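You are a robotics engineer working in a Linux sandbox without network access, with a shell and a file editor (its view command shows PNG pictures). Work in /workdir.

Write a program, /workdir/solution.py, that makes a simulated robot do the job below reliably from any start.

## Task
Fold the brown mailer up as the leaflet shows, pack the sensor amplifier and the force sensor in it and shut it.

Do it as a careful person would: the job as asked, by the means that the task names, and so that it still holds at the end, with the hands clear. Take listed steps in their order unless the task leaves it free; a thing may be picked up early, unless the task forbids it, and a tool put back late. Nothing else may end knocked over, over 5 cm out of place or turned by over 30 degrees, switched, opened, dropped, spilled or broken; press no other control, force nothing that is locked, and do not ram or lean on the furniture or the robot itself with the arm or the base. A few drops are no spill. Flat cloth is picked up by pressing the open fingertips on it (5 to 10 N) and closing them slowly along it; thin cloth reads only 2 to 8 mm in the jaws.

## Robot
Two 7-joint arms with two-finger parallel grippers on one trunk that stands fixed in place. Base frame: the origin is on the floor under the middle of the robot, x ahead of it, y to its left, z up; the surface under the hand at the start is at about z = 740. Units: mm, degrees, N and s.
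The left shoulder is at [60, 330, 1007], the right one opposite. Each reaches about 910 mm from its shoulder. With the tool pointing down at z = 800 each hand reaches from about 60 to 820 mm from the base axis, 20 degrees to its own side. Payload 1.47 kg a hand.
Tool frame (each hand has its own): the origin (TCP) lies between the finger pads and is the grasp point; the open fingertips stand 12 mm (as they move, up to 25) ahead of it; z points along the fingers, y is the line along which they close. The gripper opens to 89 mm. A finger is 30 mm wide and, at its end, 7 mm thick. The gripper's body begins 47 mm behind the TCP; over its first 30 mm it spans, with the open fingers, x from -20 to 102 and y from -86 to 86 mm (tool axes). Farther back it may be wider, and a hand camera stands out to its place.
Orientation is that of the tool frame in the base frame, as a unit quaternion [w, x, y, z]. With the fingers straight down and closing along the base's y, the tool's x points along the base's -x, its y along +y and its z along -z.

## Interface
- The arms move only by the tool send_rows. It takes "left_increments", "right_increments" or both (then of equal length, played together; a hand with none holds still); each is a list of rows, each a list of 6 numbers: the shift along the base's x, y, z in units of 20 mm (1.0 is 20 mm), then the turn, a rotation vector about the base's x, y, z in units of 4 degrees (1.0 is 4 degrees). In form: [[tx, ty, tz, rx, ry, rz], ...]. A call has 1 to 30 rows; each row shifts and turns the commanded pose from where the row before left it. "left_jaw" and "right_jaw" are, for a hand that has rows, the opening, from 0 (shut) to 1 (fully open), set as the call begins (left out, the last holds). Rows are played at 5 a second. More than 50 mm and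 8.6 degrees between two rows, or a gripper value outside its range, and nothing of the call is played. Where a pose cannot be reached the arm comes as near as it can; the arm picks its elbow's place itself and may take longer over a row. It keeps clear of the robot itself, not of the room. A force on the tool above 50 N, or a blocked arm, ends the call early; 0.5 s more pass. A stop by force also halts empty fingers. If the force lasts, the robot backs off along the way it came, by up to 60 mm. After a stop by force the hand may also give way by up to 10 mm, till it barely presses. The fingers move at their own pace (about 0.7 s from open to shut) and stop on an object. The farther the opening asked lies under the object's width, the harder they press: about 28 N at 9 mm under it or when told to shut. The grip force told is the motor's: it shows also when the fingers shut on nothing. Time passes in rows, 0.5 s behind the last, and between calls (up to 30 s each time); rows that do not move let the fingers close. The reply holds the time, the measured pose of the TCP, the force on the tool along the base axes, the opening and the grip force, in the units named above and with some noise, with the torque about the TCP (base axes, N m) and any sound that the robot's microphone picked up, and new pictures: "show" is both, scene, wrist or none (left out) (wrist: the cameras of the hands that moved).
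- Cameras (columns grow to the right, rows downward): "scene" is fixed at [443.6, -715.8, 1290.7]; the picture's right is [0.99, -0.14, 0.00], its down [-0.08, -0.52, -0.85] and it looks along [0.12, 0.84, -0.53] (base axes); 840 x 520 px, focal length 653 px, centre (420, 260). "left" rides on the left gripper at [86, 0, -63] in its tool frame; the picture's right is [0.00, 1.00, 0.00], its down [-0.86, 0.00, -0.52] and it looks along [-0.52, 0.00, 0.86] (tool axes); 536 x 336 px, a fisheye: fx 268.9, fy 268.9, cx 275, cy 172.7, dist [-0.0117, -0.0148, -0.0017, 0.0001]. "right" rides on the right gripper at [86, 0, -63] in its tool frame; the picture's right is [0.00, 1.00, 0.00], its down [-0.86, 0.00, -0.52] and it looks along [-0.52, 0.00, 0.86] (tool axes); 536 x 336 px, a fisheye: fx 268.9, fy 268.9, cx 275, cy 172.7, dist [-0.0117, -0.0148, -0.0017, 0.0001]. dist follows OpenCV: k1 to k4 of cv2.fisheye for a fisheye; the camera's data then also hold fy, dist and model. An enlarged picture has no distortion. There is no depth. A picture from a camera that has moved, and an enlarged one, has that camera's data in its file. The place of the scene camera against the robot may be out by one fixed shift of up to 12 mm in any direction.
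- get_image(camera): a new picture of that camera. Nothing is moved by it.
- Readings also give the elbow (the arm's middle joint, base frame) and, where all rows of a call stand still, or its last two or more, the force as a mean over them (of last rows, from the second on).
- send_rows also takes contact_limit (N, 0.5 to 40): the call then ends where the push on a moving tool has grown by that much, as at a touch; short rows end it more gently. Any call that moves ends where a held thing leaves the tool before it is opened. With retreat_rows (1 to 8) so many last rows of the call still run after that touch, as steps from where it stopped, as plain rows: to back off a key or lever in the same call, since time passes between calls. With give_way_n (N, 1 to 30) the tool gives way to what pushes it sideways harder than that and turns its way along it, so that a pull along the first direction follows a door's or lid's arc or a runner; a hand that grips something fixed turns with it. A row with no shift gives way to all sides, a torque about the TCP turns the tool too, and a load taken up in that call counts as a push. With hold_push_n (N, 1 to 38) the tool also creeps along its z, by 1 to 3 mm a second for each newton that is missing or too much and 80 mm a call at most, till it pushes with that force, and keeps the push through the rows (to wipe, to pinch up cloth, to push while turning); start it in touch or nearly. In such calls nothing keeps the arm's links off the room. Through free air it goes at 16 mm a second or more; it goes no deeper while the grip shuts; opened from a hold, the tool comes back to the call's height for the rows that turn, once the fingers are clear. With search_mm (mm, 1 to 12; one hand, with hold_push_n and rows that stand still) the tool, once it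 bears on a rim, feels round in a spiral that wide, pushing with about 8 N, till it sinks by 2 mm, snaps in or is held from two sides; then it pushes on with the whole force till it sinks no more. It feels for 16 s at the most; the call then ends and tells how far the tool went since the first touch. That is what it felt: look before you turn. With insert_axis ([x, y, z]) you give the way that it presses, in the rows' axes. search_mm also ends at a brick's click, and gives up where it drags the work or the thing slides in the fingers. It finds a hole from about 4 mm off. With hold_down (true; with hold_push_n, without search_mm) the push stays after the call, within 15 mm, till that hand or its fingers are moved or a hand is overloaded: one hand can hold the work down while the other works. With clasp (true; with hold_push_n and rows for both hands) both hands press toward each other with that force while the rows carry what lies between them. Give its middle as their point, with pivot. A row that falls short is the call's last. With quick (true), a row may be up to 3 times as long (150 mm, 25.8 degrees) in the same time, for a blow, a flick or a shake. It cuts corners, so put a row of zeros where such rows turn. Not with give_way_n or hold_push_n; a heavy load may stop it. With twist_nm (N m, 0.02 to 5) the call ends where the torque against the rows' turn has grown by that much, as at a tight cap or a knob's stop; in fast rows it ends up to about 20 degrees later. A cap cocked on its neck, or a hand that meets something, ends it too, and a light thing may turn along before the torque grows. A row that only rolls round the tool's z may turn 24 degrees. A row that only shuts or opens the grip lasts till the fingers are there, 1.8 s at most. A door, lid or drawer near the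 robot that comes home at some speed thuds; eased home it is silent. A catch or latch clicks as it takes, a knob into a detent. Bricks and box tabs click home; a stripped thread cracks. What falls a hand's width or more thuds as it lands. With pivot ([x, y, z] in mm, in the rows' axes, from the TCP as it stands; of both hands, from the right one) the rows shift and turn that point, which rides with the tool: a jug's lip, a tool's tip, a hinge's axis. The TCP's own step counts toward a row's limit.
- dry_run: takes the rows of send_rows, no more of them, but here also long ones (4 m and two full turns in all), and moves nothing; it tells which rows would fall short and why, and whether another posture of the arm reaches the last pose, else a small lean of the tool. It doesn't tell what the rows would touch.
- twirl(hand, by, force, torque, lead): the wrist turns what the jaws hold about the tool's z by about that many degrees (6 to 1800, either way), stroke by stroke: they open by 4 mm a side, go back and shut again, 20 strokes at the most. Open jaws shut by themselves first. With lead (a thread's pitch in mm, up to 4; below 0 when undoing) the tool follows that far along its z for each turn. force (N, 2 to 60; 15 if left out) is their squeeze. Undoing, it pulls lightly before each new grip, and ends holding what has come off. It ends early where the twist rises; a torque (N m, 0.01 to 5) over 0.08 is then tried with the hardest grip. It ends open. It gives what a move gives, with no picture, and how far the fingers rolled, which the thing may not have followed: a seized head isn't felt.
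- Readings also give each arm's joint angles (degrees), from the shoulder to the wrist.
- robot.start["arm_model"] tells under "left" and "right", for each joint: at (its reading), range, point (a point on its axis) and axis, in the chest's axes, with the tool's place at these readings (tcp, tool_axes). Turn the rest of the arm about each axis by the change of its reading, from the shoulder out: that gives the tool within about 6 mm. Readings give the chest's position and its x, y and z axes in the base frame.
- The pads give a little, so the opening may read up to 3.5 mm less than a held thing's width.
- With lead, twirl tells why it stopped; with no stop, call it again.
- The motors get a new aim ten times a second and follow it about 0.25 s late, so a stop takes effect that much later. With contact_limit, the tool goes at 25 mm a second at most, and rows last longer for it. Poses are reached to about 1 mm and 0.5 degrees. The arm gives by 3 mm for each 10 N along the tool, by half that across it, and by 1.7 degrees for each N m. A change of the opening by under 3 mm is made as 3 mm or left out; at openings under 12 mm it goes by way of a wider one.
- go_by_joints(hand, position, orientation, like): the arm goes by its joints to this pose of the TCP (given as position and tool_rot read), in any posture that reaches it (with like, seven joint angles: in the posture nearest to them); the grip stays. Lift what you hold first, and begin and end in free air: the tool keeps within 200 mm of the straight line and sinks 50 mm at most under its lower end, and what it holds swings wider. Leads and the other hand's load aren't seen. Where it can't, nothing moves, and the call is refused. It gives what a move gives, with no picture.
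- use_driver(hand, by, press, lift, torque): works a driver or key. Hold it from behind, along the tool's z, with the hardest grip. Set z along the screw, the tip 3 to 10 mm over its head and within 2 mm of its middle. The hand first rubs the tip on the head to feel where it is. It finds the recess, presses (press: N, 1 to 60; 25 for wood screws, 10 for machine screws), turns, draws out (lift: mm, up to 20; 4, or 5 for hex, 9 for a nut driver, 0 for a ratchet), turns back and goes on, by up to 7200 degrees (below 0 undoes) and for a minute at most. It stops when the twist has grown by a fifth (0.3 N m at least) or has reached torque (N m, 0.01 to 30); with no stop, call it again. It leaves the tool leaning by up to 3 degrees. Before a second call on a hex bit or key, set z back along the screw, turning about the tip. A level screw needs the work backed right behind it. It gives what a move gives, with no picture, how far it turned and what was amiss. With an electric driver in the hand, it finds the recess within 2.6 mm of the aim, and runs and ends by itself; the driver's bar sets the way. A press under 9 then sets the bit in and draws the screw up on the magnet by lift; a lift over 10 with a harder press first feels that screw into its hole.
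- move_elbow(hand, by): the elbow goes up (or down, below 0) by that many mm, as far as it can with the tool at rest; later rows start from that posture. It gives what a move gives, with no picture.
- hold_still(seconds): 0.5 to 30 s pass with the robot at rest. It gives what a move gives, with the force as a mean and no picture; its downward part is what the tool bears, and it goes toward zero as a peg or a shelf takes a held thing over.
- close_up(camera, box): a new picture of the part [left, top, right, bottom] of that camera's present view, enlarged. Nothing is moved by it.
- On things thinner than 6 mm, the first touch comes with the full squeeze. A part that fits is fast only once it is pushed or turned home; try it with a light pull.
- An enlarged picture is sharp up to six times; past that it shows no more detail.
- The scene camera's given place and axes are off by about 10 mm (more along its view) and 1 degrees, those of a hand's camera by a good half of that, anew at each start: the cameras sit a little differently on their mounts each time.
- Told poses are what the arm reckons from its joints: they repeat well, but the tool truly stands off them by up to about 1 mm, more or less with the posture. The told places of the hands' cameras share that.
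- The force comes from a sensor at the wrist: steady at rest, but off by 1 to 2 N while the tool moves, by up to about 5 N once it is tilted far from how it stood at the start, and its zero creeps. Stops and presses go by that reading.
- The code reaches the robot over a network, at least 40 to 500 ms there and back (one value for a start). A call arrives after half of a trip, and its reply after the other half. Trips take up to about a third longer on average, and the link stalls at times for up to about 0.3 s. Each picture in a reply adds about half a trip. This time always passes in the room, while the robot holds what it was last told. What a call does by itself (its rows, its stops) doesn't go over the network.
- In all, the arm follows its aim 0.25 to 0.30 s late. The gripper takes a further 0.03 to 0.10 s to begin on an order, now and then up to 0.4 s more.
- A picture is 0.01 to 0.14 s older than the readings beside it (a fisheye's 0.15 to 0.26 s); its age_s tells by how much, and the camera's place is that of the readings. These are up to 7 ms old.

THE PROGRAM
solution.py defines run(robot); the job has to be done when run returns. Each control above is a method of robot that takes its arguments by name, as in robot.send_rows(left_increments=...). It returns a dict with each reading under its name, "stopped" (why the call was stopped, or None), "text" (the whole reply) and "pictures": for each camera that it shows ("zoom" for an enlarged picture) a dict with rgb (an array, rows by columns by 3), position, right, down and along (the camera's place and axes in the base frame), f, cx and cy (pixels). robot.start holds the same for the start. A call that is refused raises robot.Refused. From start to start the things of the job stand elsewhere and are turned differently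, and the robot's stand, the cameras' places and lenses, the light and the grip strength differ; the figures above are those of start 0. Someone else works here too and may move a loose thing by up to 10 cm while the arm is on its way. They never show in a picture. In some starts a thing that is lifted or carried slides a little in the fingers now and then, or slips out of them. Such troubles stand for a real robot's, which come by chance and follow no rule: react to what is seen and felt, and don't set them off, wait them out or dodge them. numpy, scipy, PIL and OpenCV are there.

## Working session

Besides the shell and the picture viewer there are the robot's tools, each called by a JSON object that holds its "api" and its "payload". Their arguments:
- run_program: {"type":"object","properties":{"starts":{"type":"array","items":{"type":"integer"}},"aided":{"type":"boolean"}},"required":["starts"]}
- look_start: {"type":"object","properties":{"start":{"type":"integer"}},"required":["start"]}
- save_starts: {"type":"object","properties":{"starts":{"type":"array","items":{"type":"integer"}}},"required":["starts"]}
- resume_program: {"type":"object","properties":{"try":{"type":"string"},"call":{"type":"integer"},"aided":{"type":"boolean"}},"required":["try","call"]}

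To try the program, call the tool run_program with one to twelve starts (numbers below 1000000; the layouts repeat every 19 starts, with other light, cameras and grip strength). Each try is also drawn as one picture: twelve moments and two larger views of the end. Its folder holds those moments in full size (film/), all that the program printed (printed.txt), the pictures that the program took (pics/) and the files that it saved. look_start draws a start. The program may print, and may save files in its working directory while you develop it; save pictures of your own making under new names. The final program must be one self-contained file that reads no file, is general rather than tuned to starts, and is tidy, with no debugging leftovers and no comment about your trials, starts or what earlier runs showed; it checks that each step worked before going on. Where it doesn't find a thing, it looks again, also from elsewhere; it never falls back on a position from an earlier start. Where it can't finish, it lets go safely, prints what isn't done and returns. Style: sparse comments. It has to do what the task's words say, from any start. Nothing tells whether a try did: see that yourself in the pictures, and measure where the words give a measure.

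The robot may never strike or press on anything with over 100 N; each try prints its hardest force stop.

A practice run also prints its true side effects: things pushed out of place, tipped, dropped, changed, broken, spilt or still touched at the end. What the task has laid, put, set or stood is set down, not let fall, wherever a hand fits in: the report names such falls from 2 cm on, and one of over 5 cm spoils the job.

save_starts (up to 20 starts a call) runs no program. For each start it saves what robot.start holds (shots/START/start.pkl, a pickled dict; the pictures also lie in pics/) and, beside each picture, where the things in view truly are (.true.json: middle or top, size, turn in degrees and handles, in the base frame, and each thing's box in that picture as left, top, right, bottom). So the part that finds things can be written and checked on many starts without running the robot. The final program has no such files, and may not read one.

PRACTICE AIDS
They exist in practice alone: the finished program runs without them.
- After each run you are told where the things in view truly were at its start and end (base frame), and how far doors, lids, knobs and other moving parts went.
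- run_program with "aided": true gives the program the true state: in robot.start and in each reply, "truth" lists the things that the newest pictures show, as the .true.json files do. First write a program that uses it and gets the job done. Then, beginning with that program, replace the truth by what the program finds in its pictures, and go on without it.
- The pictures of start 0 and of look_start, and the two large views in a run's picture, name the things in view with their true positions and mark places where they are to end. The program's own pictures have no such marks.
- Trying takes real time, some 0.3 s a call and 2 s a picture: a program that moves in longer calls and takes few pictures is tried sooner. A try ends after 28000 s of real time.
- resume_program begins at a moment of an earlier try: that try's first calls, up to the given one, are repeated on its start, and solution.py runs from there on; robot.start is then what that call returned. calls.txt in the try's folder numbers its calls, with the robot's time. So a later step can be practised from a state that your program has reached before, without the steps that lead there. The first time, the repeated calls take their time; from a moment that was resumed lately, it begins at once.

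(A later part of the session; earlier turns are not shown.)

```bash
cd /workdir && cat lid.py pack.py job.py
```

```text
LID, WING = 89.8, 72.4


class Lid(Worker):
    def pose(self, hand, along, v, inside, rot, width=0.0, finger=0, lid=0):
        """A pose in the frame of the lid, which leans forward from upright by that angle."""
        axes = turn([0, -lid, 0])
        return self.box.pose(hand, [BACK, 0, CARD / 2 + 58] + axes @ [-inside, v, along], axes @ rot, width, finger)

    def pinch_wing(self, hand):
        rot = attitude(90, 70, 90)
        self.travel({hand: self.pose(hand, 75, 140, 0, rot, 70)}, {hand: 70})
        self.arms.move({hand: self.pose(hand, 50, 62, 0, rot, 70)})
        self.arms.move({hand: self.pose(hand, 50, 62, 0, rot)}, {hand: 0})
        self.arms.wait(0.5)

    def fold_wing(self, hand, angle=150, along=54, approach=True):
        arms, rot = self.arms, attitude(90, 65, 90)
        reach = tip_reach(rot, [0, -1, 0], 0)

        def pose(out, inside, width=50):
            return self.pose(hand, along, WING + out + reach, inside, rot, width, 1)

        if approach:
            self.travel({hand: pose(70, -40)}, {hand: 50}, 120)
        arms.move({hand: [pose(*p) for p in ((70, -40), (25, -35), (25, -14), (27, 7), (19, 24))]}, {hand: 50}, step=20)
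        arms.move({hand: [pose(*p) for p in ((1, 34), (-16, 34), (-26, 30))]}, step=20)
        inside = 26 * np.tan(np.radians(180 - angle)) + 1.1
        arms.move({hand: pose(-26, inside, inside + 1)}, {hand: inside + 1})
        arms.wait(5)
        arms.move({hand: pose(-24, 32)}, {hand: 50})
        arms.move({hand: [pose(-5, 32), pose(70, 32)]}, step=20)
        self.box.folds[hand + " wing"] = 88

    def fold_tuck(self, hand, angle=128, v=30):
        arms, rot = self.arms, attitude(90, 15, 90)

        def pose(out, inside, width=50):
            return self.pose(hand, LID + out + 3, v, inside, rot, width, 1)

        arms.move({hand: [self.pose(hand, LID + 10, 140, 0, rot, 50, 1), self.pose(hand, LID + 28, 120, -35, rot, 50, 1)]}, {hand: 50})
        arms.move({hand: [pose(*p) for p in ((28, -35), (28, -14), (29, 7), (20, 25), (1, 33), (-16, 34), (-22, 33))]}, step=20)
        inside = 22 * np.tan(np.radians(180 - angle)) + 1.1
        arms.move({hand: pose(-22, inside, inside + 1)}, {hand: inside + 1})
        arms.wait(3)
        arms.move({hand: pose(-20, 35)}, {hand: 50})
        arms.move({hand: [pose(-5, 34), pose(40, 34), self.pose(hand, LID + 40, 140, 70, rot)]}, step=20)
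        self.box.folds["tuck"] = angle - 60

    def hold_side(self, hand):
        self.travel({hand: self.box.pose(hand, (-42, 78.2, 85), attitude(0, 35, 180))}, {hand: 26}, 120)
        self.arms.move({hand: self.box.pose(hand, (-12, 78.2, 42), attitude(0, 35, 180))}, step=20)
        self.arms.grip(hand, 0)

    def close(self, hand, v=10):
        """Swings the lid down in the fork of the fingers, the front one bending the tuck in behind the front wall."""
        arms = self.arms

        def fork(lid, pitch, width=38, out=0):
            rot = turn([0, lid - pitch, 0]) @ attitude(90, 0, 90)
            return self.pose(hand, LID - 24.6 + out, v, -CARD / 2 - (width - 38) / 2, rot, width, -1, lid)

        self.travel({hand: fork(0, -25, 60, 60)}, {hand: 60}, 200)
        arms.move({hand: fork(0, -25, 60)}, step=15)
        arms.move({hand: fork(0, -25)}, {hand: 38})
        arc = (8, -17), (16, -9), (24, -1), (32, 7), (40, 15), (50, 25), (56, 30), (62, 33), (67, 28), (71, 18), (75, 8), (79, 0), (85, 0), (90, 0)
        arms.move({hand: [fork(*step) for step in arc]}, step=10)
        arms.press(hand, 6)
        DEV.show('closed')
        arms.let_up(hand)
        arms.move({hand: raised(arms.aim[hand], 30)})
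        self.box.folds.update({"lid": 88, "tuck": 90})

    def press_shut(self, hand):
        """Holds the lid down till its crease has set."""
        goal = self.box.touch(hand, (-28, 0, 60), UP, attitude(90))
        self.travel({hand: raised(goal, 20)}, {hand: 0}, 100)
        self.arms.move({hand: raised(goal, 6)}, step=8)
        self.arms.press(hand, 20, rows=8)
        self.arms.wait(10)
        DEV.show('pressed')
        self.arms.let_up(hand)
        self.box.folds["lid"] = 90


PACKING_LEAN, GRIP_HEIGHT, CARRY_HEIGHT = 16, 12, 42


class Item:
    """A thing to pack. Its spot is x, y and the direction across which it is gripped."""

    def __init__(self, name, detect, width, radius, room):
        self.name, self.detect, self.width, self.radius, self.room = name, detect, width, radius, room
        self.round = width == 2 * radius
        self.spot, self.seat = None, 0.0

    def see(self, views, around=(590, -20), extent=(300, 480), height=0.0, cell=1.5):
        """The spot on which the pictures agree best, if any."""
        points = grid(np.subtract(around[:2], extent), np.add(around[:2], extent), cell, height)
        found = np.array([one for view in views for one in self.detect(view, points, cell)]).reshape(-1, 4)
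        near = np.linalg.norm(found[:, None, 1:3] - found[:, 1:3], axis=2) < 25
        support = near @ found[:, 0] + 0.01 * found[:, 0]
        return found[support.argmax(), 1:] if support.max(initial=0) > 0.45 else None

    def grasp(self, hand, spot, height, lean=PACKING_LEAN):
        rot = about_z(spot[2]) @ attitude(0, lean, 180)
        return np.array([spot[0], spot[1], TABLE + height]) - (tip_ahead(self.width) - 4) * rot[:, 2], rot


class Packer(Worker):
    def route(self, hand, goal, height, jaws=None):
        """Goes there at this height of the TCP, and around the lid if that is up."""
        start, side, legs = self.arms.aim[hand], SIDE[hand], []
        if "back" not in self.box.folds or np.linalg.norm(goal[0][:2] - start[0][:2]) < 40:
            return self.travel({hand: goal}, jaws, height)
        for position, rot in (start, goal):
            u, v, z = self.box.from_base(position)
            z = max(z, height)
            spots = [(u, v, z), (u, side * max(250, side * v), z)]
            if abs(v) < 130 and u < BACK:
                spots[1:] = (-18, v, z), (-18, 135 * side, z), (-18, 150 * side, height), (-18, 250 * side, height)
            legs.append([(self.box.to_base(spot), rot) for spot in spots])
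        return self.arms.move({hand: legs[0] + legs[1][::-1] + [goal]}, jaws)

    def stand_by(self, hand):
        """Takes the idle hand out of the way, to where it sees the mailer once that stands."""
        goal = self.box.view(hand, (-15, 50, 20)) if "back" in self.box.folds else (np.array([430, WORK[1] + 330 * SIDE[hand], TABLE + 170]), attitude(0))
        self.route(hand, goal, 130, {hand: 0})

    def search(self, item):
        self.arms.move({hand: (np.r_[position[:2], max(position[2], TABLE + 240)], rot) for hand, (position, rot) in self.arms.aim.items()})
        views = []
        for look in TABLE_LOOKS + SPARE_LOOKS:
            views += self.eyes.look_at_table(*look)
            item.spot = item.see(views)
            DEV.item(item)
            if item.spot is not None:
                return
        raise Unfinished("the %s is nowhere to be seen" % item.name)

    def plan_grasp(self, item):
        """The hand, the spot with the direction of that hand's grip, and the lean at which it reaches."""
        hand = LEFT if item.spot[1] > WORK[1] else RIGHT
        side, (x, y, direction) = SIDE[hand], item.spot
        if item.round:
            direction = np.clip(np.degrees(np.arctan2(y - 330 * side, x - 60)), -20, 20)
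        spot = np.array([x, y, side * ((side * direction + 30) % 180 - 30)])
        leans = PACKING_LEAN, 0, 28, -15, 38, -30
        return hand, spot, leans[int(np.argmax([min(10, spare_reach(hand, item.grasp(hand, spot, 85, lean))) for lean in leans]))]

    def holds(self, hand, item):
        return abs(self.arms.width(hand) - item.width + 1) < 5

    def seat(self, hand, item, spot, height):
        """How far the hand's camera sees the held item off the spot, along the width of the fingers."""
        seen = item.see(self.eyes.look([hand]), spot, (70, 70), height - GRIP_HEIGHT, 0.8)
        DEV.held(item, seen, spot)
        return item.seat if seen is None else (seen[:2] - spot[:2]) @ about_z(spot[2])[:2, 0]

    def pick(self, item):
        """Takes the item and lifts it; gives the hand and its lean."""
        arms = self.arms
        for _ in range(8):
            hand, spot, lean = self.plan_grasp(item)
            self.stand_by(OTHER[hand])
            self.route(hand, item.grasp(hand, spot, 85, lean), 110, {hand: item.width + 30})
            item.spot = item.see(self.eyes.look([hand]), spot, (150, 150), cell=0.8)
            DEV.item(item)
            if item.spot is None:
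                self.search(item)
                continue
            same_hand, now, _ = self.plan_grasp(item)
            if same_hand != hand or np.abs(now - spot).max() > 12:
                continue
            arms.move({hand: item.grasp(hand, now, 32, lean)}, step=25)
            if arms.move({hand: item.grasp(hand, now, GRIP_HEIGHT, lean)}, step=5, contact_limit=6):
                arms.grip(hand, 0)
                if self.holds(hand, item):
                    item.seat = np.clip(self.seat(hand, item, now, GRIP_HEIGHT), -6, 6)
                    arms.move({hand: item.grasp(hand, now, CARRY_HEIGHT, lean)}, step=15)
                if self.holds(hand, item):
                    return hand, lean
            arms.grip(hand, FULL)
            arms.move({hand: item.grasp(hand, now, 85, lean)})
        raise Unfinished("the %s could not be picked up" % item.name)

    def set_down(self, item, hand, lean, goal, floor, height, opening):
        """Carries the held item over the goal and lowers it there; tells whether it is out of the hand."""
        arms, aim = self.arms, np.array(goal, float)
        self.route(hand, item.grasp(hand, goal, height, lean), CARRY_HEIGHT + 20)
        if self.holds(hand, item):
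            aim[:2] -= (self.seat(hand, item, goal, height) - item.seat) * about_z(goal[2])[:2, 0]
            arms.move({hand: item.grasp(hand, aim, height, lean)})
            arms.move({hand: item.grasp(hand, aim, floor + GRIP_HEIGHT - 5, lean)}, step=5, contact_limit=4)
            DEV.show('set', [hand])
        if self.holds(hand, item) and arms.pose(hand)[0][2] > item.grasp(hand, aim, floor + GRIP_HEIGHT + 12, lean)[0][2]:
            arms.move({hand: item.grasp(hand, aim, height, lean)}, step=20)
            return False
        arms.grip(hand, item.width + opening)
        arms.move({hand: (np.r_[arms.aim[hand][0][:2], TABLE + 110], arms.aim[hand][1])}, step=20)
        item.spot = np.array(goal, float)
        return True

    def park(self, item, table, allowed, unwanted):
        """Moves the item to the nearest bare place that is allowed, and if possible not unwanted."""
        own = np.linalg.norm(table.points[..., :2] - item.spot[:2], axis=2)
        bare = table.CELL * ndimage.distance_transform_edt(table.bare | (own < item.radius + 8))
        fits = allowed & (bare > item.radius + 10)
        cost = own + table.points[..., 0] + 1000 * unwanted - 3 * np.minimum(bare, item.radius + 30)
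        spots = [np.r_[point[:2], 0] for point in table.points[fits][np.argsort(cost[fits])]]
        hand, _, lean = self.plan_grasp(item)
        spot = next((spot for spot in spots if min(spare_reach(hand, item.grasp(hand, spot, 85, angle)) for angle in (lean, PACKING_LEAN)) > 20), None)
        if spot is None:
            raise Unfinished("there is no room for the %s" % item.name)
        DEV.say('park', item.name, item.spot, spot)
        if not self.set_down(item, *self.pick(item), spot, 0, CARRY_HEIGHT, 20):
            raise Unfinished("the %s could not be set aside" % item.name)

    def is_packed(self, item, views):
        spot = item.see(views, self.box.place, (90, 110), CARD, 0.8)
        if spot is not None:
            item.spot = spot
            u, v, _ = self.box.from_base([*spot[:2], 0])
            DEV.say('packed?', item.name, np.array([u, v, spot[2]]))
            return abs(u) < 25 and abs(v) < 56
        return False

    def pack(self, item, side):
        box = self.box
        for _ in range(4):
            hand, lean = self.pick(item)
            for _ in range(3):
                self.measure([OTHER[hand]], ("lid",), target=(-15, 50, 20))
                if self.set_down(item, hand, lean, np.r_[box.to_base((3, 28.5 * side, 0))[:2], box.place[2]], CARD, 88, 5):
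                    break
            else:
                break
            self.stand_by(hand)
            if self.is_packed(item, self.measure([hand], ("lid",), target=(-20, 0, 0), lean=35)):
                return
            self.search(item)
        raise Unfinished("the %s would not go in" % item.name)


WORK = np.array([470.0, -55.0, 0.0])
BLANK = [panel[3] for panel in PANELS.values()]
HANDS_ROOM = strip(-135, 130, -310, 310)
TABLE_LOOKS = [(560, -35, 165, 0, 5, 0, 390), (670, -45, 200, 0, 5, 180, 330)]
SPARE_LOOKS = [(440, -45, 230, 0, 10, 0, 380), (600, -45, 330, 0, 0, 0, 350), (720, -45, 140, 0, 12, 180, 350)]


class Job:
    def __init__(self, robot):
        self.arms, self.box = Arms(robot), Box()
        self.eyes = Eyes(self.arms)
        self.walls, self.packer, self.lid = (kind(self.arms, self.eyes, self.box) for kind in (Walls, Packer, Lid))
        self.items = Item("sensor amplifier", amplifiers, 42, 41, 55), Item("force sensor", force_sensors, 50, 25, 30)
        self.table = None

    def survey(self):
        """Finds the flat blank, the items and the bare table. The blank also shows how the cameras sit."""
        for attempt in range(4):
            views = [view for look in TABLE_LOOKS + SPARE_LOOKS[:attempt] for view in self.eyes.look_at_table(*look)]
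            place = search_blank(views)
            x, y = np.clip(place[:2] + 50 * about_z(place[2])[:2, 0], (450, -130), (570, 80))
            views += self.eyes.look_at_table(x, y, 0, 90, 45, 90, 280) + self.eyes.look_at_table(x, y, 140, 180, 0, 0, 170)
            self.box.place, _, share = fit_mailer(views, place, {}, mounts=list(self.eyes.mounts.values()))
            for item in self.items:
                item.spot = item.see(views)
                DEV.item(item)
            DEV.compare(self.box.place, {}, (), share, views)
            if share > 0.5 and all(item.spot is not None for item in self.items):
                self.table = TableMap(views)
                # From here on the mailer is seen from the sides, as in these two pictures.
                for view in views[-4:-2]:
                    view.mount += view.pose_error
                return
        raise Unfinished("the blank and the two items were not all found")

    def packing_place(self):
        return np.array([np.clip(self.table.front_edge + 62, WORK[0], 510), WORK[1], 0])

    def unwind(self):
        for hand in sorted(SIDE, key=lambda hand: SIDE[hand] * self.arms.aim[hand][0][1]):
            self.arms.go_by_joints(hand, (np.array([440, 270 * SIDE[hand], 1000.0]), attitude(90 * SIDE[hand])))

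    def lay_out(self):
        """Slides the blank to where both hands reach it and clears the room around it."""
        for _ in range(10):
            self.unwind()
            self.survey()
            self.walls.travel({hand: raised(self.arms.aim[hand], 100) for hand in SIDE})
            table, place = self.table, self.box.place
            in_place = np.all(np.abs(place - WORK) < (22, 22, 10))
            room = table.clearance([place if in_place else WORK, WORK, self.packing_place()], BLANK + [HANDS_ROOM])
            path = room if in_place else table.clearance(np.linspace(place, WORK, 12), BLANK)
            blank = table.clearance([place], BLANK)

            def hinders(item):
                cell = table.cell(item.spot)
                if in_place:
                    return room[cell] < item.room or self.packer.plan_grasp(item)[2] != PACKING_LEAN
                rides_along = blank[cell] < -8 and np.linalg.norm(item.spot[:2] - place[:2]) > 110 + item.radius
                return path[cell] < item.room and not rides_along

            in_way = list(filter(hinders, self.items))
            for item in in_way:
                apart = [np.linalg.norm(table.points[..., :2] - other.spot[:2], axis=2) > 120 for other in self.items if other is not item]
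                self.packer.park(item, table, (path > item.room + 6) & apart[0], room < item.room + 6)
            if in_way:
                self.walls.travel({hand: raised(self.arms.aim[hand], 100) for hand in SIDE})
            elif in_place:
                return self.unwind()
            else:
                self.walls.drag(WORK)
        raise Unfinished("the blank could not be brought within reach")

    def raise_walls(self):
        walls = self.walls
        for _ in range(3):
            if walls.raise_front(RIGHT):
                break
            walls.travel({hand: raised(self.arms.aim[hand], 100) for hand in SIDE})
            self.lay_out()
        else:
            raise Unfinished("the front wall would not come up")
        walls.carry(RIGHT, WORK)
        walls.measure([LEFT], ("front",))
        walls.fold_until("back", 64, lambda: walls.swing(RIGHT), [LEFT], ("lid",))
        walls.fold_until("front", 76, lambda: walls.crease_front(RIGHT), [LEFT], ("back", "lid"))
        walls.pinch_front(RIGHT)
        walls.carry(RIGHT, self.packing_place())

    def fold_ears(self):
        walls = self.walls
        for hand in (LEFT, RIGHT):
            walls.pinch_front(OTHER[hand])
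            walls.measure([hand], ("back", "lid"))
            walls.fold_until(hand + " back ear", 68, lambda: walls.fold_ear(hand, 1), [hand], ("back", "lid"))
            walls.fold_until(hand + " front ear", 68, lambda: walls.fold_ear(hand, -1), [hand], ("back", "lid"))

    def roll_sides(self):
        walls = self.walls
        walls.fold_until("back", 79, lambda: walls.right_back_wall(RIGHT), [RIGHT], ("lid",))
        for hand in (RIGHT, LEFT):
            walls.pinch_front(OTHER[hand])
            walls.measure([hand], ("back", "lid"))
            walls.roll_side(hand)

    def pack(self):
        for item, side in zip(self.items, (1, -1)):
            self.packer.pack(item, side)

    def fold_flaps(self):
        lid, arms = self.lid, self.arms
        high = {"target": (0, 20, 70), "lean": 52}

        def fold_last_wing():
            arms.back_off(RIGHT, 85)
            lid.fold_wing(RIGHT, along=34, approach=False)
            arms.grip(LEFT, 26)
            arms.back_off(LEFT, 60)

        lid.measure(list(SIDE), ("back", "lid"))
        lid.pinch_wing(RIGHT)
        lid.fold_wing(LEFT)
        lid.fold_tuck(LEFT)
        lid.hold_side(LEFT)
        arms.grip(RIGHT, 50)
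        fold_last_wing()
        lid.measure(list(SIDE), ("lid", "tuck", "left wing", "right wing"), **high)

    def shut(self):
        lid = self.lid
        lid.close(RIGHT)
        lid.measure(list(SIDE), ("lid",))
        lid.press_shut(RIGHT)
        lid.measure(list(SIDE), ("lid",))


def run(robot):
    job = Job(robot)
    DEV.attach(robot, job)
    steps = [
        ("laying the blank out", job.lay_out),
        ("raising the front and back wall", job.raise_walls),
        ("folding the ears in", job.fold_ears),
        ("rolling the side walls over", job.roll_sides),
        ("packing the amplifier and the force sensor", job.pack),
        ("folding the lid's wings and tuck", job.fold_flaps),
        ("shutting the lid", job.shut),
    ]
    steps = DEV.steps(steps)
    for index, (_, step) in enumerate(steps):
        try:
            step()
        except (Unfinished, robot.Refused) as reason:
            job.arms.let_go()
            print("Stopped because %s. Not done: %s." % (reason, "; ".join(name for name, _ in steps[index:])))
            return
    print("The mailer is folded, packed and shut.")
```

```bash
cd /workdir && cat devx.py xa.py fk.py; cat zm.py
```

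```text
np.set_printoptions(precision=1, suppress=True, linewidth=200)
from scipy.spatial import cKDTree
def short(n):
    return n[13:].replace('left ', 'L').replace('right ', 'R').replace(' wall', '').replace('wall ', '').replace('front ear', 'fe').replace('back ear', 'be').replace('lid wing', 'wing').replace(' flap', '')
FIX={'front wall':(-46,0),'back wall':(46.2,0),'left outer wall':(0,80.7),'right outer wall':(0,-80.7)}
def hand_points(w):
    t=tip_ahead(w);B=[((-20,20),(-50,50),(-80,-47)),((-37,37),(-50,50),(-165,-80)),((-57,-30),(-16,16),(-122,-77)),((79,105),(-13,13),(-93,-67)),((-42,42),(-42,42),(-290,-165))]
    for s in (1,-1):
        for x,a,b,d0,d1 in ((14,0,6.5,0,39),(9,0,12.5,7,42),(14,0,18,42,55),(14,10,50,60,72)):
            B.append(((-x,x),sorted((s*(w/2+a),s*(w/2+b))),(t-d1,t-d0)))
    return np.vstack([np.stack(np.meshgrid(*[np.linspace(a,b,2+int((b-a)/14)) for a,b in box]),-1).reshape(-1,3) for box in B])
FIX.update({'lid':(104.2,0)})
import builtins
_dev=open('dev.txt','w') if __name__!='solution' or not __import__('os').path.exists('rp.sh') else None
def print(*a,**k):
    if _dev: builtins.print(*a,file=_dev,flush=True,**k)
    if str(a[0]).startswith(('Stopped','The mailer')) or not _dev: builtins.print(*a,**k)
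class Dev:
    FIRST,LAST,STATE=0,9,None
    def attach(s,robot,job):
        import json
        s.r=robot;s.job=job;s.a=arms=job.arms;s.box=job.box;s.T={};s.fresh={};s.gap=s.slack=s.near=999;s.n=0;s.log=open('log.txt','w');s.jl=open('joints.txt','w')
        s.aided='truth' in robot.start
        for n in('send_rows','hold_still','get_image','go_by_joints','move_elbow'):
            def wrap(n):
                f=getattr(robot,n)
                def g(**k):
                    rep=f(**k);s.n+=1
                    if n=='send_rows': s.jl.write(json.dumps([s.n,rep['left_joint angles'],rep['right_joint angles'],rep['left_elbow'],rep['right_elbow']])+'\n');s.jl.flush()
                    if n=='get_image':
                        for t in rep.get('truth') or []: s.T[t['name']]=t;s.fresh[t['name']]=t
                    else:
                        if n!='hold_still': s.fresh={}
                        extra=[l[:110] for l in rep['text'].split('\n') if l and 'stops so far' not in l and 'trunk or arm so far' not in l and not l.startswith(('left_','right_','clock','chest','left joints','right joints'))]
                        if extra: print('  #%d'%s.n,' | '.join(extra).replace('; the commanded pose is now the measured one','').replace('stopped in ',''))
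                    return rep
                return g
            setattr(s,n,wrap(n))
        arms.robot=s
        om=arms.move
        def move(paths,jaws=None,**k):
            s.check(paths,jaws or {})
            ok=om(paths,jaws,**k)
            if not ok and 'contact_limit' not in k : print('  !! #%d'%s.n,list(paths),(arms.reading['stopped'] or 'astray')[:100],[(arms.pose(h)[0]-(p[-1] if isinstance(p,list) else p)[0]) for h,p in paths.items()])
            return ok
        arms.move=move
    def steps(s,steps):
        import pickle,base64
        job=s.job
        if s.STATE:
            st=pickle.loads(base64.b64decode(s.STATE));job.box.place,job.box.folds=st['place'],st['folds']
            for h in SIDE: job.eyes.mounts[h][:]=st['mounts'][h]
            for i,p in zip(job.items,st['spots']): i.spot=p
            job.arms.aim=st['aim'];s.n=st['n']
            if st['edge']: job.table=type('T',(),{'front_edge':st['edge']})
        def wrap(k,name,f):
            def g():
                st=dict(place=job.box.place,folds=job.box.folds,mounts=job.eyes.mounts,spots=[i.spot for i in job.items],aim=job.arms.aim,edge=job.table and job.table.front_edge,n=s.n)
                open('state%d.txt'%k,'wb').write(base64.b64encode(pickle.dumps(st)))
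                print('== %d %s #%d t%.0f'%(k,f.__name__,s.n,s.a.reading['clock']),'gap %.0f slack %.0f'%(s.gap,s.slack));s.gap=s.slack=999
                f()
            return name,g
        return [wrap(k,*x) for k,x in enumerate(steps)][s.FIRST:s.LAST+1]
    def check(s,paths,jaws):
        if not paths: return
        P=s.a.subdivide({h:p if isinstance(p,list) else [p] for h,p in paths.items()},40)
        H={h:hand_points(jaws.get(h,s.a.width(h))) for h in SIDE}
        for i in range(len(list(P.values())[0])):
            q={h:P[h][i] if h in P else s.a.aim[h] for h in SIDE}
            if np.linalg.norm(q[LEFT][0]-q[RIGHT][0])<330:
                W={h:H[h]@q[h][1].T+q[h][0] for h in SIDE}
                s.gap=min(s.gap,cKDTree(W[LEFT]).query(W[RIGHT],distance_upper_bound=100)[0].min()+s.n*1e-6)
                if s.gap<12 and getattr(s,'warned',0)!=s.n and abs(s.gap-cKDTree(W[LEFT]).query(W[RIGHT])[0].min())<.01: s.warned=s.n;print('  gap #%d row %d %.0f'%(s.n+1,i,s.gap),list(P))
            for h in P: s.slack=min(s.slack,spare_reach(h,q[h]))
    def true_place(s):
        A=[];B=[];m=s.fresh.get('brown mailer')
        for t in s.fresh.values():
            n=t['name'][13:]
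            if n in FIX and (n!='lid' or 'back' not in s.box.folds): A.append(FIX[n]);B.append(t['pivot'][:2])
        if m is None: return np.full(3,np.nan)
        A=np.array(A+[(0,0)],float);B=np.array(B+[m['centre'][:2]],float);a=(m['yaw']+180)%180-90
        if len(A)>2:
            x=A-A.mean(0);y=B-B.mean(0)
            a=np.clip((a+np.degrees(np.arctan2((x[:,0]*y[:,1]-x[:,1]*y[:,0]).sum(),(x*y).sum())))/2,a-.5,a+.5)
        return np.r_[(B-A@about_z(a)[:2,:2].T).mean(0),a]
    def compare(s,place,folds,free,share,views=None):
        import json
        t=s.true_place();A={t['name'][13:].replace(' wall','').replace(' flap','').replace('lid wing','wing'):t['now'] for t in s.fresh.values() if 'now' in t}
        print('#%d'%s.n,place,'err',place-t if s.aided else '','q%.2f'%share,' '.join('%s %.0f'%(n,folds[n])+('/%.0f'%A[n] if n in A else '') for n in free))
        s.log.write(json.dumps(dict(n=s.n,place=list(place),folds=folds,true=list(t),angles=A,prior=[list(s.box.place),s.box.folds],mounts={h:list(m) for h,m in s.job.eyes.mounts.items()}))+'\n');s.log.flush()
        new={short('brown mailer '+n):round(a) for n,a in A.items() if n not in free}
        old=getattr(s,'old',{});ch={n:a for n,a in new.items() if abs(a-old.get(n,0))>1.5};s.old={**old,**ch}
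        if ch: print('    ',' '.join('%s %d'%x for x in sorted(ch.items())))
    def item(s,item):
        t=s.T.get(item.name)
        print('   ',item.name[:6],item.spot,(item.spot-[*t['centre'][:2],0 if item.round else item.spot[2]-((item.spot[2]-t['yaw']+90)%180-90)]) if t and item.spot is not None else '')
    def held(s,item,seen,aim):
        t=s.fresh.get(item.name)
        print('    held',None if seen is None else seen-aim,t and (np.array(t['centre'][:2])-aim[:2],t['tilt']))
    def say(s,*a): print('   ',*a)
    def show(s,tag='',hands=(LEFT,RIGHT)):
        o=[]
        for h in hands:
            p,R=s.a.pose(h);w=s.a.width(h);q=s.box.from_base(p+tip_ahead(w)*R[:,2])
            if q[2]<130: o.append('%s %s F%s w%.1f'%(h[0].upper(),q,about_z(-s.box.place[2])@s.a.force(h),w))
        print('  ',tag,*[' '.join(x.split()) for x in o])
DEV=Dev()
def ang(tag,hand,names=('outer wall','wall top','inner wall')):
    s=DEV;s.fresh={};want=['brown mailer '+hand+' '+n for n in names]+['brown mailer back wall']
    for c in (OTHER[hand],'scene',hand):
        s.get_image(camera=c)
        if all(w in s.fresh for w in want[:-1]): break
    p,R=s.a.pose(hand);w=s.a.width(hand);q=s.box.from_base(p+tip_ahead(w)*R[:,2])
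    print('  ',tag,[s.fresh[w]['now'] if w in s.fresh else None for w in want],q,'F',about_z(-s.box.place[2])@s.a.force(hand),'w',w,'g',s.a.reading[hand+'_grasp_force'])
def angs(tag,hand,names,cams=None):
    s=DEV;s.fresh={};want=['brown mailer '+n for n in names]
    for c in cams or (OTHER[hand],'scene',hand):
        s.get_image(camera=c)
        if all(w in s.fresh for w in want): break
    p,R=s.a.pose(hand);w=s.a.width(hand);q=s.box.from_base(p+tip_ahead(w)*R[:,2])
    m=s.fresh.get('brown mailer')
    print('  ',tag,[s.fresh[w]['now'] if w in s.fresh else None for w in want],q,'F',about_z(-s.box.place[2])@s.a.force(hand),'w',w,'g',s.a.squeeze(hand),m and (m['centre'],m['tilt']))
def run(robot,run=run):
    try: run(robot)
    except SystemExit: pass
def links(model,q):
    P=np.array(model['point']+[model['tcp']],float);A=np.array(model['axis'],float)
    for i in range(7):
        R=Rotation.from_rotvec(A[i]*(q[i]-model['at'][i]),degrees=True).as_matrix()
        P[i+1:]=(P[i+1:]-P[i])@R.T+P[i];A[i+1:]=A[i+1:]@R.T
    return P+[0,0,1007],A
import sys,glob
from mont import *
d=sorted(glob.glob('runs/*'))[-1] if len(sys.argv)<2 or sys.argv[1]=='-' else glob.glob('runs/%03d*'%int(sys.argv[1]))[0]
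f=[x for x in sorted(glob.glob(d+'/pics/*.png')) if '/000_' not in x]
if len(sys.argv)>4: f=eval('f[%s]'%sys.argv[4]) if ':' in sys.argv[4] else [f[int(i)] for i in sys.argv[4].split(',')]
cols=int(sys.argv[2]) if len(sys.argv)>2 else 3
sc=float(sys.argv[3]) if len(sys.argv)>3 else 0.6
mont(f,cols,'v/a.png',sc,[x.split('/')[-1][:-4] for x in f]);print(d,len(f))
```

```bash
cd /workdir && cat x5.py; ls runs | tail -22; grep -h "held\|slid\|wing" runs/049_start{0,2,4,5,6}/dev.txt | cut -c1-170 | head -70
```

```text
def angs(tag,hand,names,cams=None):
    s=DEV;s.fresh={};want=['brown mailer '+n for n in names]
    for c in cams or (OTHER[hand],'scene',hand):
        s.get_image(camera=c)
        if all(w in s.fresh for w in want): break
    p,R=s.a.pose(hand);w=s.a.width(hand);q=s.box.from_base(p+tip_ahead(w)*R[:,2])
    m=s.fresh.get('brown mailer')
    print('  ',tag,[s.fresh[w]['now'] if w in s.fresh else None for w in want],q,'F',about_z(-s.box.place[2])@s.a.force(hand),'w',w,'g',s.a.squeeze(hand),m and (m['centre'],m['tilt']))
def run(robot,run=run):
    try: run(robot)
    except SystemExit: pass
def links(model,q):
    P=np.array(model['point']+[model['tcp']],float);A=np.array(model['axis'],float)
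    for i in range(7):
        R=Rotation.from_rotvec(A[i]*(q[i]-model['at'][i]),degrees=True).as_matrix()
        P[i+1:]=(P[i+1:]-P[i])@R.T+P[i];A[i+1:]=A[i+1:]@R.T
    return P+[0,0,1007],A
AM= {'left': {'at': [40.83, -8.46, -11.97, 114.29, -1.83, 74.07, -150.48], 'range': [[-175.0, 175.0], [-116.0, 118.0], [-175.0, 175.0], [-3.0, 181.0], [-175.0, 175.0], [-95.0, 178.0], [-175.0, 175.0]], 'point': [[60.0, 330.0, 0.0], [60.0, 330.0, 0.0], [27.4, 358.2, 289.8], [73.0, 333.2, 297.4], [379.3, 162.8, 277.4], [379.3, 162.8, 277.4], [445.4, 125.4, 180.3]], 'axis': [[0.0, 0.0, -1.0], [0.6538, 0.7567, 0.0], [0.1113, -0.0961, -0.9891], [0.4844, 0.8743, -0.0305], [-0.8367, 0.4732, 0.2758], [0.4923, 0.8704, 0.0002], [0.001, -0.0008, 1.0]], 'slides': [False, False, False, False, False, False, False], 'tcp': [445.2, 125.5, 30.5], 'tool_axes': [[-1.0, -0.0005, 0.001], [-0.0005, 1.0, 0.0008], [-0.001, 0.0008, -1.0]]}, 'right': {'at': [73.28, -44.81, -40.87, 125.36, -27.49, 91.32, -139.01], 'range': [[-175.0, 175.0], [-116.0, 118.0], [-175.0, 175.0], [-3.0, 181.0], [-175.0, 175.0], [-95.0, 178.0], [-175.0, 175.0]], 'point': [[60.0, -330.0, 0.0], [60.0, -330.0, 0.0], [0.6, -527.8, 207.9], [41.6, -510.7, 235.9], [322.2, -314.0, 312.8], [322.2, -314.0, 312.8], [379.6, -264.1, 215.9]], 'axis': [[0.0, 0.0, 1.0], [-0.9577, 0.2876, 0.0], [-0.2027, -0.6749, 0.7095], [-0.5907, 0.6622, 0.4612], [0.7543, 0.6561, 0.024], [-0.6563, 0.7545, -0.0004], [0.001, 0.0004, -1.0]], 'slides': [False, False, False, False, False, False, False], 'tcp': [379.8, -264.0, 66.1], 'tool_axes': [[-1.0, -0.0005, -0.001], [-0.0005, 1.0, 0.0004], [0.001, 0.0004, -1.0]]}}
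def fold_ear(self,hand,end):
    arms=self.arms
    def rep(t):
        q=arms.reading[hand+'_joint angles'];P,A=links(AM[hand],q)
        print(t,q,'elbow',P[3].round(),'j5',(P[4]+77.5*A[4]*0).round(),A[4].round(2).tolist(),'j7',P[6].round(),'tcp',P[7].round())
    rep('view')
    goal=raised(self.box.pose(hand, (end * 78, 140, 24), about_z(-15 * end) @ attitude(0, 56, 90)),70)
    self.travel({hand:goal},{hand:0},24);rep('goal')
    DEV.get_image(camera='scene')
    arms.note(DEV.move_elbow(hand=hand,by=300));rep('up');print(arms.reading['text'][-200:])
    DEV.get_image(camera='scene')
    arms.aim[hand]=arms.pose(hand)
    arms.move({hand:raised(goal,-30)});rep('down30')
    arms.move({hand:raised(self.box.pose(hand, (10, 140, 24), attitude(0, 56, 90)),50)});rep('mid')
    arms.move({hand:raised(self.box.pose(hand, (-78, 140, 24), about_z(15)@attitude(0, 56, 90)),50)});rep('front')
    arms.move({hand:raised(self.box.pose(hand, (0, 225, 12), attitude(0, 48, 90)),70)});rep('roll')
    arms.move({hand:self.box.view(hand)});rep('view')
    self.travel({hand:goal},{hand:0},24);rep('goal')
    raise SystemExit
Walls.fold_ear=fold_ear
045_start17
045_start18
045_start9
046_start14
046_start4
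047_start4
048_start4
049_start0
049_start1
049_start10
049_start2
049_start3
049_start4
049_start5
049_start6
049_start7
049_start8
050_start3
051_start3
052_start3
053_start3
054_start1
    held [ 0.4 -0.4 -6. ] (array([-2. , -0.4]), 3)
    held [ 2.  -0.4  0. ] (array([-2.,  1.]), 4)
    held [ 0.3 -0.6  0. ] (array([-0.7, -0.6]), 0)
    held [-6.8  0.   0. ] (array([-1.,  0.]), 0)
    held [-0.4  0.4 -4. ] (array([-0.2,  0.5]), 0)
    held [-2.  -0.4  0. ] (array([-1.,  0.]), 0)
   swing L [173.6 98.6 11.9] F[-2. -0.9 18.7] w0.0 R [133.7 -39.5 85. ] F[ 1.2 -0.3 5.2] w2.0
     Rfe 81 Rwing 2
   slid R [ 3.5 -77.3 9.1] F[ 1.6 -5.5 25.4] w6.4
   slid L [ 5.2 77.6 10.3] F[-1.9 10.7 35.2] w6.4
    held [-0.4  1.2  0. ] (array([-1.2,  0.8]), 0)
    held [7.6 3.6 1.7] (array([-1.9,  0.2]), 0)
    held [-0.4  0.4 -4.4] (array([-0. ,  0.1]), 0)
    held [-2.   1.2  2.3] (array([-1.8,  1.1]), 0)
#405 [465.2 -61.8  -2.5] err [ 0.5 -0.8 -0.2] q1.03 lid -1 tuck 74/73 left wing 89/88 right wing 93/88
     Lwing 89 Rwing 89
  #24 row 5 (right hand): the held thing left the tool
  #26 row 2 (right hand): the held thing left the tool
  #52 row 17 (right hand): the held thing left the tool
    held [ 0.6 -1.4 -3.8] (array([ 1.6, -2.8]), 0)
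    held [-2.4 -0.8  0. ] (array([-2.,  0.]), 0)
    held [  1.2   0.4 -20. ] (array([-3.7, -1.3]), 0)
    held [-0.4  0.4  0. ] (array([-4., -1.]), 0)
   swing L [174.2 99.2 11.6] F[-1. 0.9 19.5] w0.0 R [133.6 -41.2 84.4] F[ 1.4 -1.6 4.7] w2.0
     Rfe 81 Rwing 2
   slid R [ 4.1 -77. 11.6] F[ 0.4 -8.5 32.4] w6.2
   slid L [ 4.2 77.6 15.9] F[-4.5 14.1 39.5] w6.2
    held [-0.8 -1.6  0. ] (array([-1.9, -0.4]), 0)
    held None (array([-1.8, -0. ]), 0)
    held [ -0.4   0.4 -10.4] (array([-4.6, -0.6]), 0)
    held [-0.4  0.4  0.4] (array([-4.5,  0.4]), 1)
#393 [506.3 -61.3  -0.4] err [ 0.6 -0.3  0.2] q1.06 lid -1 tuck 72/73 left wing 84/87 right wing 81/88
     Lwing 89 Rwing 89
  #24 row 4 (right hand): the held thing left the tool
    held [  3.6   2.  -11.7] (array([-3. , -1.1]), 0)
    held [2.  1.2 0. ] (array([-2.,  0.]), 0)
    held [  0.6   0.8 181.8] (array([-2.6,  0.6]), 0)
    held [ 1.2 -1.2  0. ] (array([-2., -1.]), 0)
   swing L [173.5 99. 11.2] F[-3.7 1.2 20.3] w0.0 R [133.6 -40.3 85.5] F[1.7 1.2 6.7] w1.9
     Rfe 81 Rwing 2
   slid R [ 3.9 -77.1 9.4] F[ 3.1 -6.9 31.5] w6.5
   slid L [ 1.5 78.1 25.7] F[0.8 1.2 0.6] w6.5
    held [0.4 0.4 0. ] (array([-1.3,  0.3]), 0)
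    held None (array([-0.8, -0.2]), 0)
    held [ 0.4  1.2 -7.7] (array([-0.6, -0.8]), 0)
    held [1.2 1.2 1.3] (array([-0.9, -0.2]), 0)
#424 [469.7 -56.2  -0.5] err [-0.3 -0.5  0.4] q1.04 lid 1 tuck 73/72 left wing 89/89 right wing 92/90
     Lwing 89 Rwing 90
    held [ -0.4   1.2 -15.3] (array([-0.8, -0.5]), 0)
    held [-0.4  2.   0. ] (array([-1.,  1.]), 0)
  #61 row 15 (left hand): the held thing left the tool
   swing L [173.9 98.9 11.6] F[-3.4 1.4 19.6] w0.0 R [133.3 -39.7 84.7] F[1.6 0.7 6.2] w2.1
     Rfe 82 Rwing 2
   slid R [ 2.4 -78.4 24.5] F[ 0.8 -0.9 0.6] w6.3
   slid L [ 4.6 78. 12.9] F[-1.5 14.2 37.7] w6.3
    held [-0.8 -0.4 -0.4] (array([-1.6, -1. ]), 0)
    held [3.6 5.2 0.9] (array([-2.8,  0.5]), 0)
    held [  0.4   0.4 -11.5] (array([ 0.8, -0.7]), 0)
    held [-0.4  1.2  0.3] (array([-0.3, -0.3]), 0)
#346 [469.8 -57.5  -0.6] err [ 0.1 -0.5 -0.4] q1.08 lid -1 tuck 70/71 left wing 86/87 right wing 86/88
     Lwing 89 Rwing 89
  #25 row 2 (right hand): the held thing left the tool
    held [ 0.  -1.7 -1.2] (array([-1.5, -0.8]), 0)
    held [0. 0. 0.] (array([-2.,  1.]), 0)
   swing L [173.6 98.8 11.5] F[-2.4 0.5 18.9] w0.0 R [133.4 -39.1 86.6] F[2.1 1.3 8.2] w2.0
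     Rfe 82 Rwing 2
   slid R [ 3.8 -77.6 9.2] F[-0.1 -6.7 28.6] w6.8
   slid L [ 1.6 77.5 25.8] F[-0.3 2.5 0.6] w6.5
    held [-0.4 -0.8  0. ] (array([-1.7, -0.2]), 0)
    held [-0.4  0.   2.3] (array([-1.6, -0.4]), 0)
```

```bash
cd /workdir && for d in runs/05[0-4]*; do echo $d; tail -n 14 $d/dev.txt | cut -c1-190; done
```

```text
runs/050_start3
   (16, -9) [10.9, 106.5, 81.6, 87.5, 89.5] [ 10.6  -9.6 125.5] F [0.5 0.8 1.7] w 38.8 g 0.5 ([466.0, -54.0, 741.0], 0)
   (24, -1) [16.2, 110.9, 81.6, 87.5, 89.5] [  1.4  -9.2 120. ] F [0.8 0.5 1.9] w 38.8 g 0.5 ([463.0, -53.0, 741.0], 0)
   (32, 7) [20.5, 117.7, 81.5, 87.5, 89.6] [ -7.4  -9.4 113.2] F [-0.1 -0.4  1.7] w 38.1 g 0.5 ([457.0, -54.0, 741.0], 0)
   (40, 15) [23.3, 124.2, 81.4, 87.5, 89.6] [-12.5  -8.8 106.9] F [ 1.9 -0.1  4.6] w 38.8 g 2.0 ([453.0, -53.0, 741.0], 0)
   (50, 25) [6.6, 155.2, 81.1, 87.4, 89.6] [-20.9  -9.4  93.1] F [ 0.1 -0.2  0. ] w 37.6 g 4.7 ([416.0, -53.0, 744.0], 4)
   (56, 30) [15.8, 143.6, 81.1, 87.4, 89.6] [-23.8 -10.4  87.3] F [-0.1 -0.8  0.8] w 38.4 g 0.6 ([416.0, -54.0, 741.0], 0)
   (62, 33) [21.4, 140.8, 81.1, 87.4, 89.6] [-26.7  -9.2  80.8] F [0.2 0.5 1.2] w 39.3 g 2.6 ([416.0, -53.0, 741.0], 0)
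   (67, 28) [22.2, 136.8, 81.1, 87.4, 89.6] [-31.  -10.2  76.5] F [ 0.2 -0.1  0.9] w 38.4 g 1.4 ([416.0, -54.0, 741.0], 0)
  #331 row 2 (right hand): the held thing left the tool
   (71, 18) [15.5, 135.3, 81.1, 87.4, 89.6] [-33.2  -9.8  75.2] F [-0.1  0.5  0.9] w 38.1 g 1.0 ([413.0, -53.0, 741.0], 0)
   (75, 8) [7.3, 135.3, 81.1, 87.4, 89.6] [-34.9 -10.2  75. ] F [ 1.  -0.7  3.4] w 38.8 g 2.1 ([409.0, -54.0, 741.0], 0)
   (79, 0) [0.8, 135.3, 81.1, 87.4, 89.6] [-34.   -9.2  77.4] F [ 1.1 -3.1 11.7] w 38.8 g 1.7 ([407.0, -53.0, 741.0], 0)
  #340 row 2 (right hand): the force on the tool passed its limit at 54 N (the readings are from after the
Stopped because a hand ran into something. Not done: shutting the lid.
runs/051_start3
   c [0.1, None, 146.9, -0.0] [ 38.6  52.1 113.1] F [ 0.2 -0.3 -0.5] w 17.7 g 0.3 ([466.0, -55.0, 741.0], 0)
   d [0.1, None, 147.0, -0.0] [ 38.6  52.1 113.1] F [ 0.3 -0.4 -0.5] w 18.0 g 0.5 ([466.0, -55.0, 741.0], 0)
   d L [ 38.6 52.1 113.1] F[ 0.3 -0.4 -0.5] w18.0 R [ 46.6 -61.8 108.9] F[ 0.1 -0.1 1. ] w2.0
   e [0.2, 89.8, 86.3, -0.0] [ 39.  147.8 113.1] F [ 0.3 -0.8  0.7] w 49.6 g 0.1 ([467.0, -55.0, 741.0], 0)
   pinch L [-11.5 78.5 41.4] F[-0.1 -0.1 0.3] w6.8
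   a [8.0, 91.3, 86.2, 47.9] [ 47.1 -97.7  92.9] F [ 2.  -1.   0.2] w 49.6 g 0.0 ([466.0, -54.0, 741.0], 0)
   b [0.8, 90.8, 86.2, 133.2] [ 41.  -51.7  92.4] F [-0.4 -1.1  1. ] w 50.0 g 0.7 ([467.0, -53.0, 741.0], 0)
   c [0.4, 89.7, 86.2, 150.0] [ 39.  -52.4  92.8] F [0.8 0.  0.3] w 17.7 g 0.7 ([467.0, -55.0, 741.0], 0)
   d [0.4, 89.7, 86.2, 149.3] [ 39.  -52.3  92.9] F [ 0.9 -0.2  0.6] w 17.7 g 0.7 ([467.0, -54.0, 741.0], 0)
   d L [-11.5 78.1 41.8] F[ 0.1 -1. 0.5] w6.8 R [ 39. -52.3 92.9] F[ 0.9 -0.2 0.6] w17.7
   e [-0.2, 89.7, 86.2, 87.2] [  38.6 -147.8   93.2] F [ 0.2 -0.7  1.1] w 50.3 g 0.0 ([467.0, -54.0, 741.0], 0)
#322 [468.4 -52.8  -1.6] err [1.2 1.1 0.4] q1.03 lid 0/-0 tuck 72/72 left wing 84/86 right wing 95/87
     front 90
The mailer is folded, packed and shut.
runs/052_start3
runs/053_start3
runs/054_start1
view [30.7, 1.6, -19.0, 134.8, 61.5, 52.6, -121.8] elbow [ 118.  315. 1299.] j5 [ 405.  258. 1104.] [-0.68, 0.13, 0.72] j7 [ 470.  217. 1008.] tcp [471. 111. 902.]
goal [-54.8, 74.9, 76.3, 109.4, -19.8, 50.6, -175.3] elbow [ 267.  534. 1071.] j5 [533. 325. 981.] [-0.6, 0.74, 0.3] j7 [585. 224. 932.] tcp [552. 104. 848.]
  #147 left hand out of reach, approached as far as the arm can: row 1
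up [-54.8, 74.8, 76.3, 109.4, -19.7, 50.6, -175.2] elbow [ 267.  534. 1072.] j5 [533. 325. 981.] [-0.6, 0.74, 0.3] j7 [585. 224. 932.] tcp [552. 104. 848.]
right_joint angles: [16.6, 6.8, 7.5, 145.1, 71.9, 30.2, -131.5]
right_elbow: [141.0, -298.9, 1292.1]
chest position: [-0.1, 0.1, 1007.1]
chest axes: [[1.0, 0.0, 0.0], [0.0, 1.0, 0.0], [0.0, 0.0, 1.0]]
down30 [-54.3, 79.2, 74.6, 109.0, -24.1, 49.6, -175.1] elbow [ 271.  536. 1048.] j5 [532. 324. 950.] [-0.58, 0.75, 0.31] j7 [583. 222. 901.] tcp [550. 103. 818.]
mid [-70.3, 76.0, 74.1, 137.2, -38.0, 25.2, -155.5] elbow [ 205.  584. 1064.] j5 [408. 327. 939.] [-0.39, 0.85, 0.36] j7 [478. 229. 911.] tcp [478. 104. 828.]
front [-74.2, 55.0, 66.2, 163.4, -44.7, -10.3, -140.4] elbow [ 175.  560. 1158.] j5 [269. 314. 925.] [-0.06, 0.76, 0.64] j7 [353. 225. 911.] tcp [384. 104. 828.]
roll [-83.9, 71.9, 80.4, 139.2, -37.9, 38.5, -157.2] elbow [ 141.  604. 1090.] j5 [399. 392. 980.] [-0.57, 0.75, 0.34] j7 [468. 299. 938.] tcp [467. 187. 838.]
view [-74.7, 44.2, 90.0, 140.1, -0.3, 29.3, -78.8] elbow [ 165.  513. 1217.] j5 [ 395.  296. 1064.] [-0.48, 0.69, 0.55] j7 [ 469.  217. 1006.] tcp [468. 111. 900.]
goal [-56.5, 84.1, 81.1, 108.4, -31.8, 54.6, -167.6] elbow [ 265.  545. 1029.] j5 [537. 331. 972.] [-0.62, 0.77, 0.18] j7 [585. 225. 931.] tcp [552. 105. 847.]tail: cannot open 'runs/052_start3/dev.txt' for reading: No such file or directory
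tail: cannot open 'runs/053_start3/dev.txt' for reading: No such file or directory
```

```bash
cd /workdir && sed -n 1,60p x4.py | cut -c1-200; ls runs/052_start3 runs/053_start3; cat runs/053_start3/printed.txt | cut -c1-200 | tail; sed -n '/== 3/,/== 4/p' runs/049_start4/dev.txt | cut -c1-200;  sed -n '/== 3/,/== 4/p' runs/049_start6/dev.txt | cut -c1-200
```

```text
def angs(tag,hand,names,cams=None):
    s=DEV;s.fresh={};want=['brown mailer '+n for n in names]
    for c in cams or (OTHER[hand],'scene',hand):
        s.get_image(camera=c)
        if all(w in s.fresh for w in want): break
    p,R=s.a.pose(hand);w=s.a.width(hand);q=s.box.from_base(p+tip_ahead(w)*R[:,2])
    m=s.fresh.get('brown mailer')
    print('  ',tag,[s.fresh[w]['now'] if w in s.fresh else None for w in want],q,'F',about_z(-s.box.place[2])@s.a.force(hand),'w',w,'g',s.a.squeeze(hand),m and (m['centre'],m['tilt']))
def run(robot,run=run):
    try: run(robot)
    except SystemExit: pass
def fold_wing(self, hand, angle=150, along=54, approach=True):
        arms, rot = self.arms, attitude(90, 65, 90)
        reach = tip_reach(rot, [0, -1, 0], 0)
        N=('lid','back wall','left lid wing','right lid wing')
        def pose(out, inside, width=50):
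            return self.pose(hand, along, WING + out + reach, inside, rot, width, 1)
        if approach:
            self.travel({hand: pose(70, -40)}, {hand: 50}, 120)
        DEV.show('pinch')
        arms.move({hand: [pose(*p) for p in ((70, -40), (25, -35), (25, -14), (27, 7), (19, 24))]}, {hand: 50}, step=20);angs('a',hand,N,(hand,'scene'))
        arms.move({hand: [pose(*p) for p in ((1, 34), (-16, 34), (-26, 30))]}, step=20);angs('b',hand,N,(hand,'scene'))
        inside = 26 * np.tan(np.radians(180 - angle)) + 1.1
        arms.move({hand: pose(-26, inside, inside + 1)}, {hand: inside + 1});angs('c',hand,N,(hand,'scene'))
        arms.wait(5);angs('d',hand,N,(hand,'scene'));DEV.show('d')
        arms.move({hand: pose(-24, 32)}, {hand: 50})
        arms.move({hand: [pose(-5, 32), pose(70, 32)]}, step=20);angs('e',hand,N,(hand,'scene'))
        self.box.folds[hand + " wing"] = 88
Lid.fold_wing=fold_wing
runs/052_start3:
calls.txt
film
film.png
pics
printed.txt
solution.py

runs/053_start3:
calls.txt
film
film.png
pics
printed.txt
solution.py
{'left_position': [507.3, 20.3, 863.3], 'left_tool_rot': [-0.384, -0.589, 0.606, -0.372], 'left_ft_force': [-0.2, -0.4, 0.2], 'left_mean force': [-0.09, -0.42, 0.31], 'left_ft_torque': [0.06, 0.02, -0
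left [('right lid wing', 0.1), ('left lid wing', 147.8), ('lid', 0.2), ('tuck flap', 0.7)]
== 3 roll_sides #244 t455 gap 84 slack 156
#250 [470.4 -54.2  -0.6] err [ 0.3  0.7 -0.4] q1.01 back 84/83 lid -1/-0
     Rfe 81 Rwing 2
#253 [470.6 -54.1  -0.6] err [ 0.5  0.9 -0.4] q1.03 back 84/83 lid -1/-0
   shut L [-48.6 36.2 36.3] F[-1.1 2.9 0. ] w1.9 R [ -0.2 -78.2 14. ] F[ 2.5 -3.1 0.7] w6.5
   slid R [ 3.9 -77.1 9.4] F[ 3.1 -6.9 31.5] w6.5
    squeeze 0.6 16.4
   seat R [ -2.9 -67.3 50.4] F[-1.2 -1.8 12.7] w0.0
   seat R [ -2.5 -66.9 50. ] F[-3. -3.6 19.5] w0.0
   seat R [ -2.1 -66.5 49.8] F[-3.4 -3.9 21.6] w0.0
  #285 heard: click
   seat R [ -1.9 -66.1 49.6] F[-3.5 -3.2 23.3] w0.0
#291 [470.8 -54.1  -0.5] err [-0.2 -0.1  0.4] q1.01 right outer 89/90 lid -1
     Rbe 89 Rfe 89 Rinner 94 Rtop 85
#297 [470.4 -56.1  -0.5] err [-0.6 -1.8 -0.4] q1.02 back 89/88 lid -1/-0
     Router 90 front 88
   shut L [-0.5 79.3 14. ] F[0.6 2.4 0.7] w6.5 R [-47. -37.1 37. ] F[ 0.7 -2.9 0.6] w1.9
  #315 heard: click | row 6 (left hand): the force on the tool changed by as much as was asked; the commanded pose now li
   slid L [ 1.5 78.1 25.7] F[0.8 1.2 0.6] w6.5
    squeeze 0.1 15.5
#325 [470.5 -57.8  -0.7] err [-0.1 -1.4  0.4] q1.00 left outer 89/90 lid 1
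     Lbe 89 Lfe 89 Linner 87 Ltop 93
== 4 pack #325 t575 gap 20 slack 182
== 3 roll_sides #181 t396 gap 84 slack 154
#187 [470.7 -54.7  -1.2] err [-0.2 -0.  -0.3] q1.03 back 85/84 lid -1/-0
     Rfe 82 Rwing 2
#190 [470.3 -54.8  -1.1] err [-0.6 -0.2 -0.3] q1.03 back 85/84 lid -2/-0
   shut L [-47.7 36.8 36.9] F[0.5 2.4 0.2] w2.0 R [ 0. -78.2 14. ] F[-0.2 -2.5 1. ] w6.5
  #209 heard: click
   slid R [ 3.8 -77.6 9.2] F[-0.1 -6.7 28.6] w6.8
    squeeze 0.4 16.3
#220 [469.5 -56.5  -1. ] err [-0.5 -1.5 -0.1] q0.97 right outer 90/90 lid -1
     Rbe 89 Rfe 89 Rinner 92 Rtop 87
#226 [469.7 -57.   -1.1] err [-0.3 -1.6 -0.2] q1.02 back 89/88 lid -0/-0
     Router 90
   shut L [-0. 78.2 14.1] F[0.5 2.6 1.6] w6.5 R [-47.9 -39.1 37. ] F[-0.6 -2.7 2.1] w2.0
  #244 heard: click | row 6 (left hand): the force on the tool changed by as much as was asked; the commanded pose now li
   slid L [ 1.6 77.5 25.8] F[-0.3 2.5 0.6] w6.5
    squeeze 0.1 15.6
#254 [470.  -58.7  -1.4] err [-0.3 -0.7  0.5] q1.00 left outer 89/90 lid 2
     Lbe 89 Lfe 89 Linner 85 Ltop 94
== 4 pack #254 t526 gap 22 slack 185
```

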